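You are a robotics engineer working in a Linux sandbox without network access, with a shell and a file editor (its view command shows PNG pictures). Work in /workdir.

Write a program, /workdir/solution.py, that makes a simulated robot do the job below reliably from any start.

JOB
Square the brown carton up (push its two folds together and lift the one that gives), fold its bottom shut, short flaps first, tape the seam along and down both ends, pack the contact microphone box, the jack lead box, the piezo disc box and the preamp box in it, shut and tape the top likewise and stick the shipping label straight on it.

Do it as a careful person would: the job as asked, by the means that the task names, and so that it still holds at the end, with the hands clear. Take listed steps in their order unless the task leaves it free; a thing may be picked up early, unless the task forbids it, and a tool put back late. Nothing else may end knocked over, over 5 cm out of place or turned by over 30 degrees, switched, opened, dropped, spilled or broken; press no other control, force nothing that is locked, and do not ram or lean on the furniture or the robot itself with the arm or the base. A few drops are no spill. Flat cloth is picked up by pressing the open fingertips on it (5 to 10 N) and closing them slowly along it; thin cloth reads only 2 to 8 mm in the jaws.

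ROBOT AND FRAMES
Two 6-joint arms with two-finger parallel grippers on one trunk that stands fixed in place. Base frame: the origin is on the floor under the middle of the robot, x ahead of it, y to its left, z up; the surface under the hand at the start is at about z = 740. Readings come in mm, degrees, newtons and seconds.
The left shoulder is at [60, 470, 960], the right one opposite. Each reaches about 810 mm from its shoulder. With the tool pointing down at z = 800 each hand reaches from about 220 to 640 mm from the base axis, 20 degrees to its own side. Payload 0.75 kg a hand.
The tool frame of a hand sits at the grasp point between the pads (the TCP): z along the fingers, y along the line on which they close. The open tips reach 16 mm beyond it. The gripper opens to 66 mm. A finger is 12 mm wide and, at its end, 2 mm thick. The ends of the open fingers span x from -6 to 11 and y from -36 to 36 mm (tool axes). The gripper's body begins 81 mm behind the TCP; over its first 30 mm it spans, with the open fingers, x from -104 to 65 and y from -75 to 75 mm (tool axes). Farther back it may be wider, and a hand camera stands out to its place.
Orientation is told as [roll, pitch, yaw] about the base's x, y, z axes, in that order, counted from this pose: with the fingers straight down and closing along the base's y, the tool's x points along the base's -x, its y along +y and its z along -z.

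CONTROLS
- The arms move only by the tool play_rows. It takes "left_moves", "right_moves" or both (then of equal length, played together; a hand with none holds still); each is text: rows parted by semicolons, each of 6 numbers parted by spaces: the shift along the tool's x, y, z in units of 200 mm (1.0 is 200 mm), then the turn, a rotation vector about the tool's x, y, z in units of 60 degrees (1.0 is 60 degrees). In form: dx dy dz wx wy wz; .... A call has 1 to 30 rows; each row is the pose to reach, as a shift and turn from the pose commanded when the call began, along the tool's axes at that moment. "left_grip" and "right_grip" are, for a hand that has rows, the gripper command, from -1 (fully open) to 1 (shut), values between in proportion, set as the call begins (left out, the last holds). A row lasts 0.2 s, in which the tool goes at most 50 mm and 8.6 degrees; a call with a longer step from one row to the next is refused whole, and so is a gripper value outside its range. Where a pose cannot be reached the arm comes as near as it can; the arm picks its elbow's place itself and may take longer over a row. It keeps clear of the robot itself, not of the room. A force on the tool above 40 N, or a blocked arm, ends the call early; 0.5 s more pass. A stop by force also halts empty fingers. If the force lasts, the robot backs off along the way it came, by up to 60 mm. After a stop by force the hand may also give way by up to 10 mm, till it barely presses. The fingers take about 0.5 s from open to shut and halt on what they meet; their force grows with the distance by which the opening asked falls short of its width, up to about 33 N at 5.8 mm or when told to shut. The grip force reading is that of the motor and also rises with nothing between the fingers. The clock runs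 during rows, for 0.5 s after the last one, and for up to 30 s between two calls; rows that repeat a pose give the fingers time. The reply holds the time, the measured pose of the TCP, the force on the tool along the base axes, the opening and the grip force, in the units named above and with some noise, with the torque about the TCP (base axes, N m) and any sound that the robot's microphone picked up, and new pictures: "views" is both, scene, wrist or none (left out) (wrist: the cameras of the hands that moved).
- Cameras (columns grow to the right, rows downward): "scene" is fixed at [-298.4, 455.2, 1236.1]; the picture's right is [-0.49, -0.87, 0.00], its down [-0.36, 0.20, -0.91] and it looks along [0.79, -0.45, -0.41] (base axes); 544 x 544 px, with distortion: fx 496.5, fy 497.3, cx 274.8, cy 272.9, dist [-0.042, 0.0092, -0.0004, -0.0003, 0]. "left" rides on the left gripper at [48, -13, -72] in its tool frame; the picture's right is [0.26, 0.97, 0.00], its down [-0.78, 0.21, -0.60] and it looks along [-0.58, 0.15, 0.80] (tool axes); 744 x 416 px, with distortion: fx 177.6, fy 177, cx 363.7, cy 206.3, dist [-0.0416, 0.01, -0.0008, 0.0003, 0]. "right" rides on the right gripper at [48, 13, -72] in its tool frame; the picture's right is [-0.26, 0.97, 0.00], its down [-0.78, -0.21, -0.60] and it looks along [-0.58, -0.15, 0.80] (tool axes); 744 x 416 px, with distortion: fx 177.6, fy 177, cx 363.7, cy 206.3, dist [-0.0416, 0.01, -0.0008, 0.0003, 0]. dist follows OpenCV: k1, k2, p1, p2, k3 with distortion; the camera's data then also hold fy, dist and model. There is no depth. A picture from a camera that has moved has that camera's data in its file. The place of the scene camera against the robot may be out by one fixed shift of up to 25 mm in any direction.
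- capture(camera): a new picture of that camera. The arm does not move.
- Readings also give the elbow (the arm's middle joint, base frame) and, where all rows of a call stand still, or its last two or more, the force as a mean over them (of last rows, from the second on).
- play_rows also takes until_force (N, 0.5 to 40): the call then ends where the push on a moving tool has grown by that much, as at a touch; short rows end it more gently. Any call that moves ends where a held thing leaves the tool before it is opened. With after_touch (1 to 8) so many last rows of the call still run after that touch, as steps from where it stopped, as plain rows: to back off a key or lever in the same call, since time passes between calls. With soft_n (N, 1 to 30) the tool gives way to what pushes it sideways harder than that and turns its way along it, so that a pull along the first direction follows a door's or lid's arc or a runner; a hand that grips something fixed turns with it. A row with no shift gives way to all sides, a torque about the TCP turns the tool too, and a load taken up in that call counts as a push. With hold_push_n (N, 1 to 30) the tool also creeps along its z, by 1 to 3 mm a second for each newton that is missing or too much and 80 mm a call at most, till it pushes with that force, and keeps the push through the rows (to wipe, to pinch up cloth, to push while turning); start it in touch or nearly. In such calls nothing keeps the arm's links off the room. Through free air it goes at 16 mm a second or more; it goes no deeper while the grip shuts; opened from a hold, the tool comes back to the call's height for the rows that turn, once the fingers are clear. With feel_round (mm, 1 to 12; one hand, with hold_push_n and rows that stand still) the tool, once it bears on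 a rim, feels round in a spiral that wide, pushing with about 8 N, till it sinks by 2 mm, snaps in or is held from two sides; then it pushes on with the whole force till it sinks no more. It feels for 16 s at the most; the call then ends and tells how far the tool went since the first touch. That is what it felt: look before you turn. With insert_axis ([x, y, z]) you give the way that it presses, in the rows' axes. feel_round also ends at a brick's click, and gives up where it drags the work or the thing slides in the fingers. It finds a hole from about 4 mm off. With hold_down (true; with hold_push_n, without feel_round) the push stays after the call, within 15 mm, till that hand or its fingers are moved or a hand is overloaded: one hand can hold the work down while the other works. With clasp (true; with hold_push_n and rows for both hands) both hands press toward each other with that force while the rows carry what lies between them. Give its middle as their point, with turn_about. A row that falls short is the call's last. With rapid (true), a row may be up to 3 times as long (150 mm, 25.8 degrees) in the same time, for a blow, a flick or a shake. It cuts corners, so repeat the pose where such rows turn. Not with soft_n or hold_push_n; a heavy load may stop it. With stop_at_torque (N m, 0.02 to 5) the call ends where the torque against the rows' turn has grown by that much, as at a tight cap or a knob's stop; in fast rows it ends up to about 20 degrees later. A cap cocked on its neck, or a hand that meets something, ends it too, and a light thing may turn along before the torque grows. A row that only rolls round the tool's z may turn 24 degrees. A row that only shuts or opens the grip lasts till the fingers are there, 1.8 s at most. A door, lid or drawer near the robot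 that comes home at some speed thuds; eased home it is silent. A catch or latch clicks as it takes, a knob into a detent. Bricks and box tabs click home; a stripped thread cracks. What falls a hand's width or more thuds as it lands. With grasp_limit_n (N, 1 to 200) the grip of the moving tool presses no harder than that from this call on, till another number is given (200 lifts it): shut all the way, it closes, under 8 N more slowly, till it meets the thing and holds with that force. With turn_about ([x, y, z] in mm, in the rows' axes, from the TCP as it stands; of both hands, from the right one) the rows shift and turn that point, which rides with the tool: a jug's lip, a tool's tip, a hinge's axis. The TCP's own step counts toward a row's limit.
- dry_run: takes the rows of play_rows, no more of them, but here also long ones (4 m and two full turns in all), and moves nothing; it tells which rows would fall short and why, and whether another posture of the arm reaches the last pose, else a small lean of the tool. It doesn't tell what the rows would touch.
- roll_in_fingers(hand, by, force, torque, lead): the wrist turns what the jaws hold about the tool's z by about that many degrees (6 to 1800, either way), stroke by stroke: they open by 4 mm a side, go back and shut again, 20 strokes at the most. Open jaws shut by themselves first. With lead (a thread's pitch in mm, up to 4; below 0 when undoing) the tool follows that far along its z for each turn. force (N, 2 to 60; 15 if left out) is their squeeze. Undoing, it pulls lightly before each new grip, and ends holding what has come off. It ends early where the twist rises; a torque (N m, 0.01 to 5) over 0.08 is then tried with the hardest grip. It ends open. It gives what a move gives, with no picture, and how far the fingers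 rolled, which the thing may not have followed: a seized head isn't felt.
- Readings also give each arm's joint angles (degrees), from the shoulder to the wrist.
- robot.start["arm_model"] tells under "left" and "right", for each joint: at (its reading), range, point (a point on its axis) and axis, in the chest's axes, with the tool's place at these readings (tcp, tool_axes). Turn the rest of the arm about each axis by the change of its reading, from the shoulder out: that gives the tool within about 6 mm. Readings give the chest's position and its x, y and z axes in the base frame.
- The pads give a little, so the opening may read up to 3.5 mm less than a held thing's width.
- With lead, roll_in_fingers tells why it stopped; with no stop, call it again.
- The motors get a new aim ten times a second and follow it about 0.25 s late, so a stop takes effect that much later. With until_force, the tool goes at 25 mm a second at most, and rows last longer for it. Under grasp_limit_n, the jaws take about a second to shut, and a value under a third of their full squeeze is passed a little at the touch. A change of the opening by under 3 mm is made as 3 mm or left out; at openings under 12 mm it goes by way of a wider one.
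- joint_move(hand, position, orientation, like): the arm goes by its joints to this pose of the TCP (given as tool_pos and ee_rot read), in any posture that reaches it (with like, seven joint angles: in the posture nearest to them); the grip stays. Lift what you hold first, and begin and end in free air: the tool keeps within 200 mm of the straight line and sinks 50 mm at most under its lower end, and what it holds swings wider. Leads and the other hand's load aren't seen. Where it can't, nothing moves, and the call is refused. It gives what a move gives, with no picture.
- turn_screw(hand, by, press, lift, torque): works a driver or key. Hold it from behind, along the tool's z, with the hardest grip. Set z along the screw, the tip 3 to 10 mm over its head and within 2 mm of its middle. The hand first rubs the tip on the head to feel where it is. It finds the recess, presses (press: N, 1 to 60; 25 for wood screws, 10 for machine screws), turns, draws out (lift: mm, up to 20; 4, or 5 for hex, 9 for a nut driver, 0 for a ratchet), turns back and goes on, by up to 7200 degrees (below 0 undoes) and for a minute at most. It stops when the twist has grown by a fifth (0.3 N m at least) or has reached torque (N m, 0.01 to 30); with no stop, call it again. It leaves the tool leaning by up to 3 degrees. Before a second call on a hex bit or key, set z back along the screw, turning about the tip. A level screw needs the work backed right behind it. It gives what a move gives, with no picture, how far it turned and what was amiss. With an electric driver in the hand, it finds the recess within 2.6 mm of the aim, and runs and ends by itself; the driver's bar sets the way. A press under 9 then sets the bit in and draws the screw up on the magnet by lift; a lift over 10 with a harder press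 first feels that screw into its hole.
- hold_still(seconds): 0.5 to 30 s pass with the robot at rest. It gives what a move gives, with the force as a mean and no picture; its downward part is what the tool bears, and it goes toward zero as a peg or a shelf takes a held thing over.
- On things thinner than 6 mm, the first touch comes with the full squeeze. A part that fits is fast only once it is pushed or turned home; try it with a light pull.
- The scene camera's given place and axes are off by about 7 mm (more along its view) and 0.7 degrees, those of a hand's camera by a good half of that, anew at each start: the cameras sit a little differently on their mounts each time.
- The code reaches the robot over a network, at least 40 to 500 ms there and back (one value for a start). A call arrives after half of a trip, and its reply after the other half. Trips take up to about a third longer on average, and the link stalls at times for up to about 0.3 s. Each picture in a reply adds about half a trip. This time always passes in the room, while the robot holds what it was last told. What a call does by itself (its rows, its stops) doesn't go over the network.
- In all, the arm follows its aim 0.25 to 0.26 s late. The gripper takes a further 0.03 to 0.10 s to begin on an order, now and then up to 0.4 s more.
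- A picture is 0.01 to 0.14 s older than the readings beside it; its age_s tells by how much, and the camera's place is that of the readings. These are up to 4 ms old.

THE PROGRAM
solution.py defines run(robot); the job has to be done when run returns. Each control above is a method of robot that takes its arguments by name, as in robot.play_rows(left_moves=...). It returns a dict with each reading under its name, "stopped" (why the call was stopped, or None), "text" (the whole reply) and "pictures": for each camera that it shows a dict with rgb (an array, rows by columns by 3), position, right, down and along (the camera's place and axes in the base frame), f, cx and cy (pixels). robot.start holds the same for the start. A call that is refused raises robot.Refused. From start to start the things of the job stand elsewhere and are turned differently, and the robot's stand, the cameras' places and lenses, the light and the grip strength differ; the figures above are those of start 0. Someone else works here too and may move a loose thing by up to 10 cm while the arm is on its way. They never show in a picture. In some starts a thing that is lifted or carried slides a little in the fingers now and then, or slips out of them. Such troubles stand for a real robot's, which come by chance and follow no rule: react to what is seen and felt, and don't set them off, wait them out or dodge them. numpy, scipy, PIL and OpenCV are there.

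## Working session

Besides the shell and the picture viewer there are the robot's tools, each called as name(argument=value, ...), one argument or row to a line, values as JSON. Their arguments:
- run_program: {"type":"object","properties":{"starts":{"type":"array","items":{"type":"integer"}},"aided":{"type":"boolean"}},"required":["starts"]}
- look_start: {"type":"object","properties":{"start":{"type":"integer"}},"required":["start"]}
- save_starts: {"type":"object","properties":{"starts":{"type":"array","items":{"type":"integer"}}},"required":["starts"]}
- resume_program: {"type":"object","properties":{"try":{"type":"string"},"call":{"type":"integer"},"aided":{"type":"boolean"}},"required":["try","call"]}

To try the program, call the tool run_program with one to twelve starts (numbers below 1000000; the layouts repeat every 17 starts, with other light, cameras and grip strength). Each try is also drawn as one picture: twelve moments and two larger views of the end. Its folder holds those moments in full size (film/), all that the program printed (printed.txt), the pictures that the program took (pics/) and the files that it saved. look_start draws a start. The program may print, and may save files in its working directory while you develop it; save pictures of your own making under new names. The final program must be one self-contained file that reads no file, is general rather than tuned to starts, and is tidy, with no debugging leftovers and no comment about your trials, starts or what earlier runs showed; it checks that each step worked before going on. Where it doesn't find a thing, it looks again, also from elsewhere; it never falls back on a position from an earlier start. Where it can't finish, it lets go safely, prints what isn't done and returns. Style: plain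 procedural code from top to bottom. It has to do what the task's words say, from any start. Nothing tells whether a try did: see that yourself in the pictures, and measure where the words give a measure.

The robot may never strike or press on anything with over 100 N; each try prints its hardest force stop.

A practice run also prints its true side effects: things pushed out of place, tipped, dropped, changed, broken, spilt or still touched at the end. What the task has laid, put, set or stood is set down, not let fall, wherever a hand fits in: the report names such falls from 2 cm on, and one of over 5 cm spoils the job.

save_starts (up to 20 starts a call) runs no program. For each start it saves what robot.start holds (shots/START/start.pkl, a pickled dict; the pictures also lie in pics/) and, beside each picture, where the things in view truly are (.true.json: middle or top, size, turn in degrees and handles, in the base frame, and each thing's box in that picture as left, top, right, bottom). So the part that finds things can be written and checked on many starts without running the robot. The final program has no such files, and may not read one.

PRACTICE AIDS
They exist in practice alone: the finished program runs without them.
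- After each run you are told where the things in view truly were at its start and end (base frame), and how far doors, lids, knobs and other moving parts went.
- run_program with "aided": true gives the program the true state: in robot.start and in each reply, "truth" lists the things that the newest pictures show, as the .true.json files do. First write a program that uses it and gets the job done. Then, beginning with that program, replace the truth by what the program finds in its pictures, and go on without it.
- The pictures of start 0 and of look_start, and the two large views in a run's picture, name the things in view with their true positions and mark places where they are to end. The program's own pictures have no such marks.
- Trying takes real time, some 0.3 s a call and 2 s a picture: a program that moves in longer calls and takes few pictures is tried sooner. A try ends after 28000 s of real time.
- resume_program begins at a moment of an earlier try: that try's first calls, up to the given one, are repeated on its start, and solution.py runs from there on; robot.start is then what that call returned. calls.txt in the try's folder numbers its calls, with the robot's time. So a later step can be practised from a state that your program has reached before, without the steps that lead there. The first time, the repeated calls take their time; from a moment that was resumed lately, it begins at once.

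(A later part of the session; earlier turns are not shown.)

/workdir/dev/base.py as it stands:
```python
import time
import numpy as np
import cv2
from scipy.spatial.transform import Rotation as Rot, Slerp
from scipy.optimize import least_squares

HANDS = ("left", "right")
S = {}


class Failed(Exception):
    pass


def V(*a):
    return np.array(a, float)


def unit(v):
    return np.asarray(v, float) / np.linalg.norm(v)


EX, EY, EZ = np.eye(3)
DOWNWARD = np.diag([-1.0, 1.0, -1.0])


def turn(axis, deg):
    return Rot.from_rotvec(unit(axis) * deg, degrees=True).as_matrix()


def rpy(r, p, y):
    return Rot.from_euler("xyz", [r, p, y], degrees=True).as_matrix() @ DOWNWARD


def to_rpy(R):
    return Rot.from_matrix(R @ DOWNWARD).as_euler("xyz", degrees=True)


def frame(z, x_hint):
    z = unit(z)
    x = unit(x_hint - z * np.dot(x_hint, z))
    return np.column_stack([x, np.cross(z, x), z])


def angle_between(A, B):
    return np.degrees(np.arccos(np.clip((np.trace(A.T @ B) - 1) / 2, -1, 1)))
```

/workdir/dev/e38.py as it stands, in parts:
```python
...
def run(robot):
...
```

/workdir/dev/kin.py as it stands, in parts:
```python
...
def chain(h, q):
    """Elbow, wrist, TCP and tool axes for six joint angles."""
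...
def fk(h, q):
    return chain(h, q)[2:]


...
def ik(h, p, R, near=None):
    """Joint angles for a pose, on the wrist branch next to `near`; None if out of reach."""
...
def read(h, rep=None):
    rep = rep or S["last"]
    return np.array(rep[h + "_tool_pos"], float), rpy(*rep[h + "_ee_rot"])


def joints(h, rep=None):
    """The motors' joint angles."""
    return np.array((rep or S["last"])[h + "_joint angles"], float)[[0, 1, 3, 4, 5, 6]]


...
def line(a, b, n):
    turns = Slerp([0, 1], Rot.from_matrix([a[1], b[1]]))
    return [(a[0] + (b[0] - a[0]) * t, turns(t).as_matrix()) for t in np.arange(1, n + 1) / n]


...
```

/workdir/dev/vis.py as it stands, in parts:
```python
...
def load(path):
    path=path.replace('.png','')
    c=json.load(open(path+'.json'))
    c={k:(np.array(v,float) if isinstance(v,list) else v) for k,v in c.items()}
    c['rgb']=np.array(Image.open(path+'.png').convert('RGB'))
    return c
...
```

View /workdir/v/m.png

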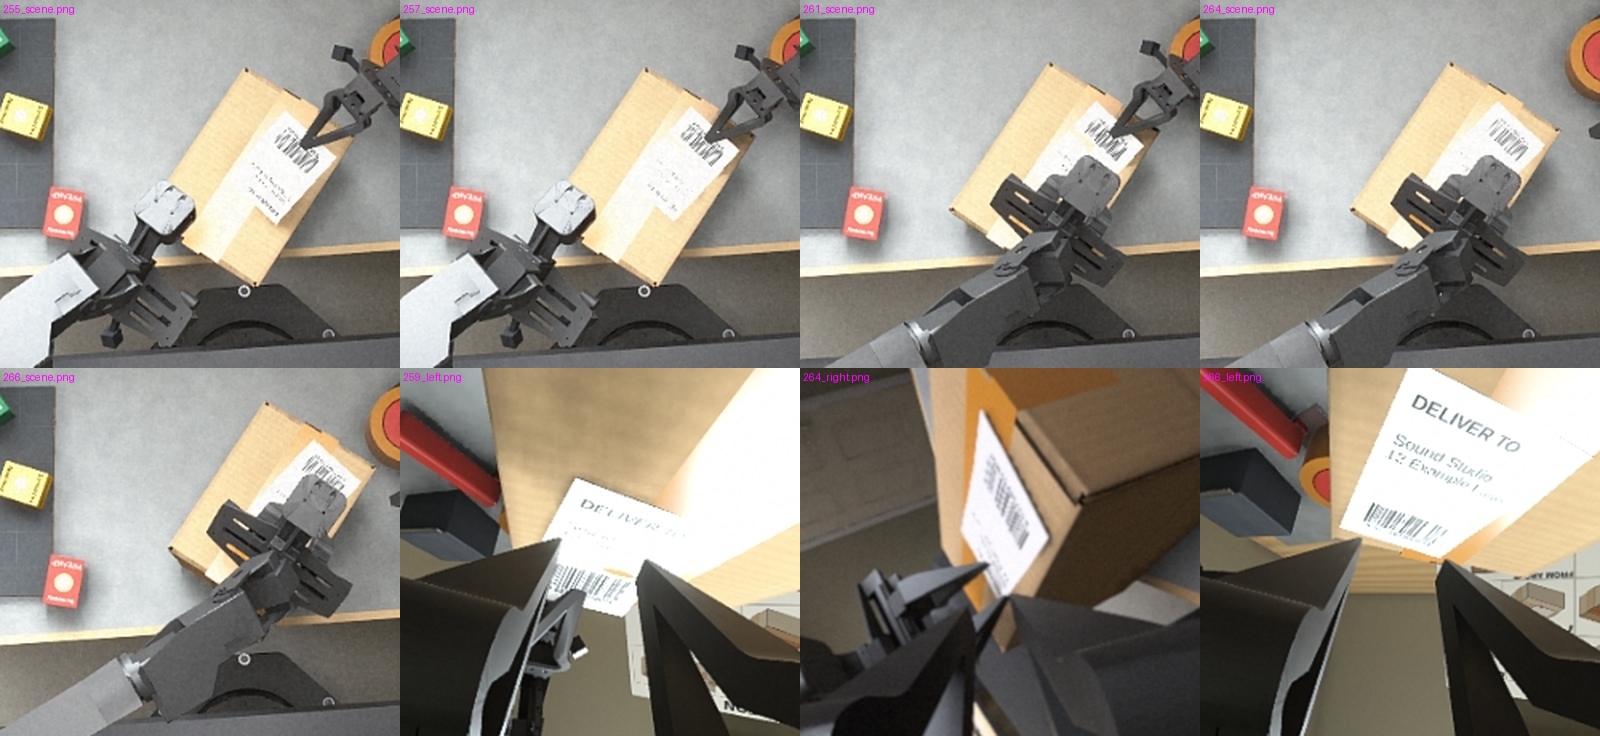

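```bash
cd /workdir
python3 - <<'E'
import json, pickle, numpy as np
for s in range(17):
    T={}
    for c in ('scene','left','right'):
        for t in json.load(open(f'shots/{s}/pics/000_{c}.true.json'))['things']: T[t['name']]=t
    st=pickle.load(open(f'shots/{s}/start.pkl','rb'))
    f=T.get('brown carton front top flap') or T.get('brown carton front bottom flap')
    lw=T.get('brown carton left wall',{})
    X=lw['centre'][0]; Y=lw['centre'][1]-30
    b=' '.join('%s(%d,%d|%d,t%d)'%(n[:3],*T[n]['centre'][:2],T[n]['yaw'],T[n]['tilt']) for n in('contact microphone box','jack lead box','piezo disc box','preamp box','red tape gun','shipping label','order board') if n in T)
    print(s,X,Y,lw['now'],T['red tape gun']['foot_top_z'][0],b)
print(st['chest position'],st['chest axes'],[k for k in st], st['pictures']['left'].keys())
E
```

```text
Traceback (most recent call last):
  File "<stdin>", line 11, in <module>
KeyError: 'red tape gun'
```

```bash
cd /workdir && cat dev/a3.py | head -40; cat runs/*/servo.jsonl | wc -l; python3 - <<'E'
import pickle
log=pickle.load(open('runs/006_start3/log.pkl','rb'))
print(log[3]['text'][:900])
E
```

```text
from a2 import *
def rot(ax,a):
    c,s=np.cos(a),np.sin(a)
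    return np.array([[c,-s,0],[s,c,0],[0,0,1]]) if ax=='z' else np.array([[c,0,s],[0,1,0],[-s,0,c]])
def fk(h,q):
    s=1. if h=='right' else -1.; q=np.radians(q)
    A=rot('z',s*q[0]); a=q[1]+BEND
    el=SHOULDER[h]+A@V(UPPER*np.sin(a),0,UPPER*np.cos(a))
    B=A@rot('y',q[1]+q[2]); wr=el+FORE*B[:,2]
    C=B@rot('z',s*q[3]); D=C@rot('y',q[4]); R=D@rot('z',s*q[5])
    axes=np.array([V(0,0,s),A[:,1],A[:,1],s*B[:,2],C[:,1],s*R[:,2]]); pts=np.array([SHOULDER[h],SHOULDER[h],el,wr,wr,wr])
    return wr+HAND*R[:,2],R,axes,pts
def grav(h,q):
    p,R,axes,pts=fk(h,q); sh,el,wr=pts[1],pts[2],pts[3]
    ms=[(0.8,sh+(el-sh)*.69,1),(0.75,(el+wr)/2,2),(0.75,wr+R@V(-12,0,85),5)]
    return np.array([sum(np.cross((c-pts[i])/1000,V(0,0,-9.81*m))@axes[i] for m,c,k in ms if i<=k) for i in range(6)])
if __name__=='__main__':
  np.set_printoptions(precision=2,suppress=True,linewidth=200)
  fits=pickle.load(open('../v/fit.pkl','rb'))
  for run,dx in[('006_start2',0),('006_start3',-50)]:
    log=pickle.load(open('../runs/%s/log.pkl'%run,'rb'))
    T={}
    for d in log:
        for t in d['truth']: T[t['name']]=t
    for h in HANDS:
        mask=np.median([d['pictures'][h]['rgb'].mean(2) for d in log],0)<60
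        mask=ndimage.binary_dilation(ndimage.binary_opening(mask,iterations=2),iterations=7)
        Q=[np.array(d[h+'_joint angles'])[[0,1,3,4,5,6]] for d in log]; TQ=[grav(h,q) for q in Q]; NOM=[fk(h,q)[:2] for q in Q]
        def cam(x,i):
            c=dict(log[i]['pictures'][h]); p0,Rn=NOM[i]
            dq=x[:6]+x[12:18]*TQ[i]+x[18:24]*np.tanh(TQ[i]/.05)
            p,R=fk(h,Q[i]+dq)[:2]
            M=R@Rot.from_rotvec(x[6:9],degrees=True).as_matrix()@Rn.T
            c['position']=p+R@(Rn.T@(c['position']-p0)+x[9:12])
            for k in('right','down','along'): c[k]=M@c[k]
            return c
        prior=np.r_[[5]*6,[.5]*3,[3]*3,[.01,1,1,3,3,3],[.01,1,1,1,1,1]]
        def r0(x):
            o=[]
            for i in range(len(log)):
861
time_s: 8.4
left_tool_pos: [489.3, 346.2, 919.3]
left_ee_rot: [-40.1, 20.0, 13.6]
left_ft_force: [-8.0, -0.1, -0.3]
left_wrist_torque: [0.16, -0.09, 0.07]
left_grip_width: 66.1
left_gripper_force: 0.0
left_joint angles: [-1.7, 26.0, 0.0, 92.0, 44.7, 76.9, 2.6]
left_elbow: [245.0, 475.9, 1203.9]
right_tool_pos: [499.3, -110.9, 956.1]
right_ee_rot: [3.2, -31.5, 25.0]
right_ft_force: [9.3, 8.1, -0.3]
right_wrist_torque: [-0.13, 0.21, -0.07]
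right_grip_width: 66.1
right_gripper_force: 0.0
right_joint angles: [41.1, 23.9, 0.0, 82.4, -7.6, 42.8, 19.3]
right_elbow: [193.0, -354.0, 1209.9]
left joints allow a turn about the tool's z of: [170.0, -170.0]
right joints allow a turn about the tool's z of: [150.0, -190.0]
chest position: [-0.1, -0.1, 960.0]
chest axes: [[1.0, 0.0, 0.0], [0.0, 1.0, 0.0], [0.0, 0.0, 1.0]]
```

```bash
cd /workdir && python3 - <<'E'
import json, pickle, numpy as np
for s in range(17):
    T={}
    for c in ('scene','left','right'):
        for t in json.load(open(f'shots/{s}/pics/000_{c}.true.json'))['things']: T[t['name']]=t
    st=pickle.load(open(f'shots/{s}/start.pkl','rb'))
    lw=T.get('brown carton left wall',{})
    X=lw['centre'][0]; Y=lw['centre'][1]-30
    b=' '.join('%s(%d,%d|%d,t%d)'%(n[:3],*T[n]['centre'][:2],T[n]['yaw'],T[n]['tilt']) for n in('contact microphone box','jack lead box','piezo disc box','preamp box','red tape gun','shipping label','order board') if n in T)
    print(s,int(X),int(Y),lw['now'],lw['centre'][2],b)
print(st['chest position'],st['chest axes'],[k for k in st], st['pictures']['left'].keys())
E
```

```text
0 424 85 2.0 748.0 con(418,416|76,t0) jac(453,251|-176,t11) pie(603,314|47,t13) pre(312,270|41,t0) shi(427,-441|-84,t0)
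1 475 35 2.0 748.0 con(589,403|26,t10) jac(510,260|84,t0) pie(629,251|-130,t9) pre(358,365|18,t0) shi(500,-476|-92,t0) ord(466,313|-99,t0)
2 475 85 2.0 748.0 con(626,345|122,t0) jac(378,418|158,t0) pie(503,290|-22,t0) pre(370,242|78,t12) red(498,-258|6,t0) shi(504,-426|-98,t0) ord(503,354|-93,t0)
3 425 85 2.0 748.0 con(596,409|-77,t0) jac(487,449|-171,t0) pie(566,288|-48,t0) pre(464,299|98,t0) shi(448,-424|-102,t0) ord(464,355|-84,t0)
4 425 85 2.0 748.0 con(535,446|92,t0) jac(384,455|76,t0) pie(552,274|-151,t0) pre(358,351|-29,t0) shi(425,-417|-87,t0) ord(426,363|-93,t0)
5 425 85 2.0 748.0 con(535,412|-105,t0) jac(349,453|117,t11) pie(431,240|-80,t17) pre(400,323|-79,t0) shi(445,-431|-95,t0) ord(439,347|-88,t0)
6 425 85 2.0 748.0 con(520,455|92,t10) jac(394,381|175,t0) pie(557,289|-170,t0) pre(310,347|160,t0) shi(437,-427|-81,t0) ord(452,339|-96,t0)
7 474 35 2.0 748.0 con(598,330|-19,t0) jac(465,425|-5,t9) pie(575,224|105,t18) pre(399,298|124,t0) shi(481,-467|-92,t0) ord(490,316|-77,t0)
8 425 85 2.0 748.0 con(528,354|68,t0) jac(383,460|69,t0) pie(608,440|90,t10) pre(375,281|-155,t0) shi(420,-433|-94,t0) ord(443,350|-103,t0)
9 425 85 2.0 748.0 con(522,292|2,t0) jac(392,330|94,t0) pie(564,463|-120,t9) pre(292,337|13,t0) shi(414,-435|-72,t0) ord(433,352|-97,t0)
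10 425 -15 2.0 748.0 con(393,276|-123,t0) jac(429,400|-75,t8) pie(526,189|155,t0) pre(357,180|8,t12) shi(453,-523|-86,t0) ord(432,271|-106,t0)
11 424 -15 2.0 748.0 con(569,289|34,t0) jac(399,316|-99,t0) pie(532,164|10,t0) pre(399,230|-67,t0) shi(428,-527|-97,t0) ord(452,249|-81,t0)
12 424 35 2.0 748.0 con(587,382|121,t10) jac(401,325|145,t0) pie(305,426|-165,t12) pre(280,212|18,t19) shi(451,-479|-102,t0) ord(433,324|-86,t0)
13 424 85 2.0 748.0 con(609,285|5,t0) jac(379,378|148,t0) pie(323,247|35,t0) pre(450,279|130,t0) shi(400,-435|-88,t0) ord(464,328|-88,t0)
14 425 85 2.0 748.0 con(599,438|136,t9) jac(570,285|-16,t0) pie(475,304|5,t0) pre(481,421|64,t0) shi(453,-422|-91,t0) ord(444,350|-85,t0)
15 425 85 2.0 748.0 con(559,308|-7,t0) jac(363,453|-107,t9) pie(308,236|-81,t15) pre(477,384|-85,t0) shi(448,-426|-98,t0) ord(456,337|-85,t0)
16 475 35 2.0 748.0 con(512,381|-77,t0) jac(381,328|-28,t0) pie(637,232|45,t11) pre(499,203|88,t14) shi(454,-485|-79,t0) ord(502,316|-78,t0)
[0.0, -0.0, 960.1] [[1.0, 0.0, 0.0], [0.0, 1.0, 0.0], [0.0, 0.0, 1.0]] ['stopped', 'text', 'time_s', 'left_tool_pos', 'left_ee_rot', 'left_ft_force', 'left_wrist_torque', 'left_grip_width', 'left_gripper_force', 'left_joint angles', 'left_elbow', 'right_tool_pos', 'right_ee_rot', 'right_ft_force', 'right_wrist_torque', 'right_grip_width', 'right_gripper_force', 'right_joint angles', 'right_elbow', 'chest position', 'chest axes', 'pictures', 'arm_model'] dict_keys(['position', 'right', 'down', 'along', 'f', 'cx', 'cy', 'fy', 'dist', 'model', 'age_s', 'rgb'])
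```

```bash
cd /workdir/dev && cat > a14.py <<'E'
import json, glob, pickle, numpy as np
exec(open('base.py').read()); exec(open('kin.py').read())
np.set_printoptions(precision=2,suppress=True,linewidth=200)
def grav(h,q):
    def U(q):
        e,w,p,R=chain(h,q)
        return 9.81e-3*(0.8*(0.69*e[2])+0.75*(e[2]+w[2])/2+0.75*(w+R@V(-12,0,85))[2])
    return np.array([(U(q+d)-U(q))/np.radians(.01) for d in np.eye(6)*.01])
for run in('006_start2','006_start3'):
  log=pickle.load(open('../runs/%s/log.pkl'%run,'rb'))
  for h in HANDS:
    E,D,G=[],[],[]
    for a,b in zip(log,log[1:]):
        qm=joints(h,b); qc=ik(h,*b['cmd'][h],qm)
        prev=line(a['cmd'][h],b['cmd'][h],8)[-2]; qp=ik(h,*prev,qm)
        E.append(qc-qm); D.append(qc-qp); G.append(grav(h,qm))
    E,D,G=map(np.array,(E,D,G))
    print(run,h)
    for j in range(6):
        ok=np.abs(D[:,j])>0.4; s=np.sign(D[ok,j]); g=G[ok,j]; e=E[ok,j]
        A=np.c_[s,s*np.abs(g),g,np.ones_like(g)] if j in(1,2,3,4) else np.c_[s,np.ones_like(g)]
        x=np.linalg.lstsq(A,e,rcond=None)[0]
        print('  j',j,ok.sum(),'g %.1f..%.1f'%(g.min(),g.max()),x,'res %.3f'%np.std(e-A@x),'| + %.2f±%.2f  - %.2f±%.2f'%(e[s>0].mean(),e[s>0].std(),e[s<0].mean(),e[s<0].std()))
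E
python3 a14.py
```

```text
006_start2 left
  j 0 18 g 0.0..0.0 [ 0.12 -0.01] res 0.145 | + 0.11±0.12  - -0.13±0.17
  j 1 16 g -7.6..-2.0 [-0.15  0.14  0.09  0.01] res 0.238 | + 0.20±0.26  - -0.53±0.31
  j 2 18 g -3.5..-2.2 [ 0.81 -0.13 -0.09 -0.25] res 0.240 | + 0.44±0.26  - -0.32±0.23
  j 3 22 g -0.3..0.5 [ 0.19  0.26 -0.1  -0.15] res 0.439 | + 0.08±0.46  - -0.40±0.41
  j 4 21 g -0.4..0.3 [ 0.36 -0.29  0.74 -0.12] res 0.168 | + 0.18±0.22  - -0.56±0.17
  j 5 21 g -0.1..0.0 [0.34 0.14] res 0.378 | + 0.48±0.45  - -0.20±0.25
006_start2 right
  j 0 19 g 0.0..0.0 [0.06 0.28] res 0.173 | + 0.33±0.11  - 0.22±0.21
  j 1 21 g -8.6..-3.0 [0.06 0.12 0.13 0.53] res 0.245 | + 0.49±0.27  - -0.67±0.39
  j 2 21 g -3.6..-2.6 [ 1.39 -0.23 -0.11 -0.86] res 0.291 | + 0.16±0.20  - -1.11±0.34
  j 3 20 g -0.3..0.4 [ 0.36  0.14 -0.08 -0.8 ] res 0.448 | + -0.43±0.62  - -1.19±0.28
  j 4 21 g -0.4..0.2 [ 1.   -1.8  -1.55 -0.45] res 0.295 | + 0.45±0.38  - -0.37±0.14
  j 5 20 g -0.1..0.0 [0.35 0.58] res 0.440 | + 0.93±0.42  - 0.23±0.46
006_start3 left
  j 0 18 g 0.0..0.0 [ 0.22 -0.06] res 0.178 | + 0.16±0.14  - -0.29±0.21
  j 1 16 g -7.7..-2.0 [0.6  0.06 0.21 0.51] res 0.164 | + 0.14±0.23  - -0.89±0.34
  j 2 18 g -3.5..-2.2 [ 1.77 -0.45 -0.41 -1.14] res 0.232 | + 0.48±0.10  - -0.08±0.33
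  j 3 21 g -0.3..0.5 [0.3  0.02 0.03 0.24] res 0.437 | + 0.55±0.38  - -0.06±0.50
  j 4 21 g -0.4..0.3 [ 0.24 -0.46  0.9  -0.09] res 0.207 | + 0.07±0.30  - -0.41±0.12
  j 5 21 g -0.1..0.0 [ 0.21 -0.13] res 0.426 | + 0.08±0.37  - -0.34±0.49
006_start3 right
  j 0 19 g 0.0..0.0 [0.05 0.25] res 0.145 | + 0.30±0.16  - 0.20±0.13
  j 1 21 g -8.6..-3.1 [0.29 0.07 0.14 0.62] res 0.188 | + 0.52±0.23  - -0.65±0.33
  j 2 21 g -3.6..-2.6 [-0.63  0.35  0.5   1.35] res 0.219 | + 0.22±0.14  - -0.86±0.28
  j 3 20 g -0.3..0.4 [ 0.16  1.07 -0.78 -0.66] res 0.450 | + -0.43±0.42  - -0.99±0.50
  j 4 21 g -0.4..0.2 [ 0.95 -1.45 -2.15 -0.7 ] res 0.218 | + 0.27±0.35  - -0.49±0.23
  j 5 20 g -0.1..0.1 [0.16 0.61] res 0.415 | + 0.76±0.54  - 0.45±0.28
```

```bash
cd /workdir/dev && cat > a15.py <<'E'
exec(open('a14.py').read().split('for run')[0])
for run in('006_start2','006_start3'):
  log=pickle.load(open('../runs/%s/log.pkl'%run,'rb'))
  for h in HANDS:
    d=np.array([np.r_[fk(h,joints(h,b))[0]-read(h,b)[0],Rot.from_matrix(fk(h,joints(h,b))[1]@read(h,b)[1].T).as_rotvec(degrees=True)] for b in log])
    print(run,h,'fk-read',d.mean(0),d.std(0), 'start rot',log[0][h+'_ee_rot'])
    p0=log[0]['cmd'][h][0]
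    def data(x):
        M=Rot.from_rotvec(x[:3],degrees=True).as_matrix(); T=lambda c:(p0+x[3:6]+M@(c[0]-p0),M@c[1])
        E,D,G=[],[],[]
        for a,b in zip(log,log[1:]):
            qm=joints(h,b); qc=ik(h,*T(b['cmd'][h]),qm)
            prev=line(a['cmd'][h],b['cmd'][h],8)[-2]; qp=ik(h,*T(prev),qm)
            E.append(qc-qm); D.append(qc-qp); G.append(grav(h,qm))
        return map(np.array,(E,D,G))
    _,D,G=data(np.zeros(6)); ok=np.abs(D)>.4; s=np.sign(D)
    def res(x):
        E,_,_=data(x)
        return ((E-s*(x[6:12]+x[12]*np.abs(G))-x[13]*G)*ok).ravel()
    r=least_squares(res,np.zeros(14),loss='soft_l1',f_scale=.1)
    print('   ',r.x,'res',np.sqrt((r.fun.reshape(-1,6)**2).sum(0)/ok.sum(0)))
    if h=='left' and run[-1]=='2':
        E,_,_=data(r.x)
        for e,d,g in zip(E,D,G): print(e,d,g[1:5])
E
python3 a15.py
```

```text
006_start2 left fk-read [ 0.38 -0.07 -0.23  0.04  0.01 -0.03] [0.22 0.27 0.34 0.05 0.05 0.04] start rot [0.4, 0.6, -0.1]
    [-0.48 -0.75 -0.02  0.94 -0.62  4.95  0.1  -0.5  -0.28  0.21  0.31  0.29  0.24  0.16] res [0.11 0.26 0.31 0.26 0.25 0.22]
[-0.11 -0.11 -0.04  0.01 -0.75  0.02] [-2.08  2.01  1.67  1.19 -8.79 -6.23] [-5.31 -3.47 -0.02 -0.44]
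[-0.11 -1.15 -0.58  0.42  0.28 -0.31] [-2.97 -0.25 -0.36  2.27  6.58 -3.51] [-3.97 -3.29  0.45  0.01]
[ 0.13 -0.11 -1.08  0.48  0.37  0.4 ] [-0.    4.26 -3.05  1.15  1.64  8.74] [-6.64 -2.92  0.36  0.14]
[-0.   -0.78 -0.39  0.46 -0.3  -0.42] [  2.23   0.51   0.29   1.17  -4.92 -13.6 ] [-7.   -3.23  0.29 -0.13]
[-0.21 -0.36  0.03  0.1   0.42 -0.47] [-7.01 -3.92  5.33 -1.09  4.44 -8.03] [-2.25 -2.22  0.31  0.3 ]
[ 0.17 -0.03 -0.97 -0.21 -0.23 -0.1 ] [ 2.16  3.48 -5.97 -9.81 -1.92 14.65] [-5.47 -3.09  0.18 -0.17]
[ 0.11 -0.17 -0.82  0.51  0.36  0.64] [-2.07  0.67 -0.98  0.74  6.68  1.86] [-5.16 -2.95  0.46  0.19]
[ 0.28  0.07 -1.33 -0.05  0.75  0.18] [ 0.5   4.22 -7.95 -3.41  6.79  9.04] [-6.7  -3.26  0.13  0.04]
[ 0.02  0.08 -0.99 -0.68 -0.15  0.22] [  3.56   3.31  -0.42 -10.92  -2.48  10.54] [-7.14 -3.45 -0.33 -0.17]
[-0.06  0.08 -1.59  0.07  0.68 -0.01] [-1.11  3.76 -8.25  2.37  9.17 -9.17] [-7.65 -3.49  0.17 -0.19]
[ 0.08 -1.77  0.22 -0.04 -0.52  0.07] [ 3.22 -0.28  3.78 -1.9  -2.48  2.01] [-5.97 -3.    0.03 -0.12]
[-0.27 -0.73 -0.21  0.53  0.78 -0.2 ] [ -6.     0.13   1.3    9.39   4.8  -13.32] [-3.76 -2.84  0.33  0.14]
[ 0.18 -0.61 -0.11  0.08 -0.41  0.61] [ 4.01 -2.43  1.63  1.49 -3.87  5.47] [-1.96 -3.14  0.2   0.1 ]
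[ 0.    0.07 -0.93  0.28 -0.   -0.57] [ 0.35  3.75 -6.07 -5.9   2.22 -0.32] [-5.5  -3.41  0.2  -0.3 ]
[ 0.15 -0.43 -0.41  0.18 -0.06  0.32] [ 0.35  0.01 -1.6   4.13  5.65 11.95] [-4.98 -3.38 -0.08 -0.08]
[-0.09 -0.55 -0.39  0.36  0.01 -0.28] [-1.98  0.53 -0.92  0.44  0.53 -2.02] [-5.18 -3.4  -0.02 -0.09]
[-0.03 -0.4   0.26  0.32 -0.76 -0.34] [  1.71   1.62   1.35   1.82  -4.31 -11.65] [-5.16 -3.16  0.09 -0.22]
[ 0.05 -0.71 -0.57  0.06  0.1   0.48] [-4.94  0.29 -0.37  1.99  0.7   8.32] [-4.34 -3.09  0.21 -0.13]
[ 0.02  0.05 -1.1  -0.82 -0.53  0.75] [ 1.62  2.81 -3.35 -7.89 -1.23  4.39] [-6.45 -3.45 -0.07 -0.43]
[-0.11  0.16 -1.34  0.65  0.54 -0.14] [-0.63  2.1  -2.05  5.21  4.   -6.7 ] [-7.2  -3.37  0.3  -0.02]
[ 0.2  -1.3  -0.41 -0.65 -0.02  0.38] [ 0.59 -3.63  2.24 -1.88 -0.05  0.52] [-4.66 -3.48  0.3  -0.07]
[-0.08 -0.72 -0.69 -0.07  0.01  0.17] [-0.39  0.21 -0.17 -1.92  1.44  3.74] [-4.53 -3.42  0.27 -0.21]
006_start2 right fk-read [ 0.37  0.23 -0.15 -0.   -0.01  0.05] [0.21 0.26 0.32 0.05 0.06 0.05] start rot [-0.9, 0.4, 0.3]
    [ 0.93 -0.1   0.01 -0.8  -1.22  7.46  0.05  0.24  0.25  0.24  0.45  0.34  0.09  0.13] res [0.08 0.27 0.27 0.37 0.31 0.3 ]
006_start3 left fk-read [ 0.36 -0.19 -0.19  0.04 -0.01 -0.05] [0.27 0.25 0.29 0.05 0.05 0.05] start rot [0.3, 0.7, 0.0]
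    [-0.17 -0.85 -0.05  1.73 -0.83  4.7   0.17  0.43  0.14  0.29  0.19  0.21  0.08  0.17] res [0.15 0.16 0.24 0.24 0.19 0.3 ]
006_start3 right fk-read [ 0.23  0.12 -0.33 -0.05  0.04  0.04] [0.22 0.23 0.33 0.05 0.07 0.05] start rot [-0.9, 0.6, 0.3]
    [ 0.98 -0.6   0.06  0.6   0.37  9.43  0.06  0.24  0.24  0.23  0.35  0.09  0.1   0.15] res [0.12 0.24 0.13 0.35 0.2  0.29]
```

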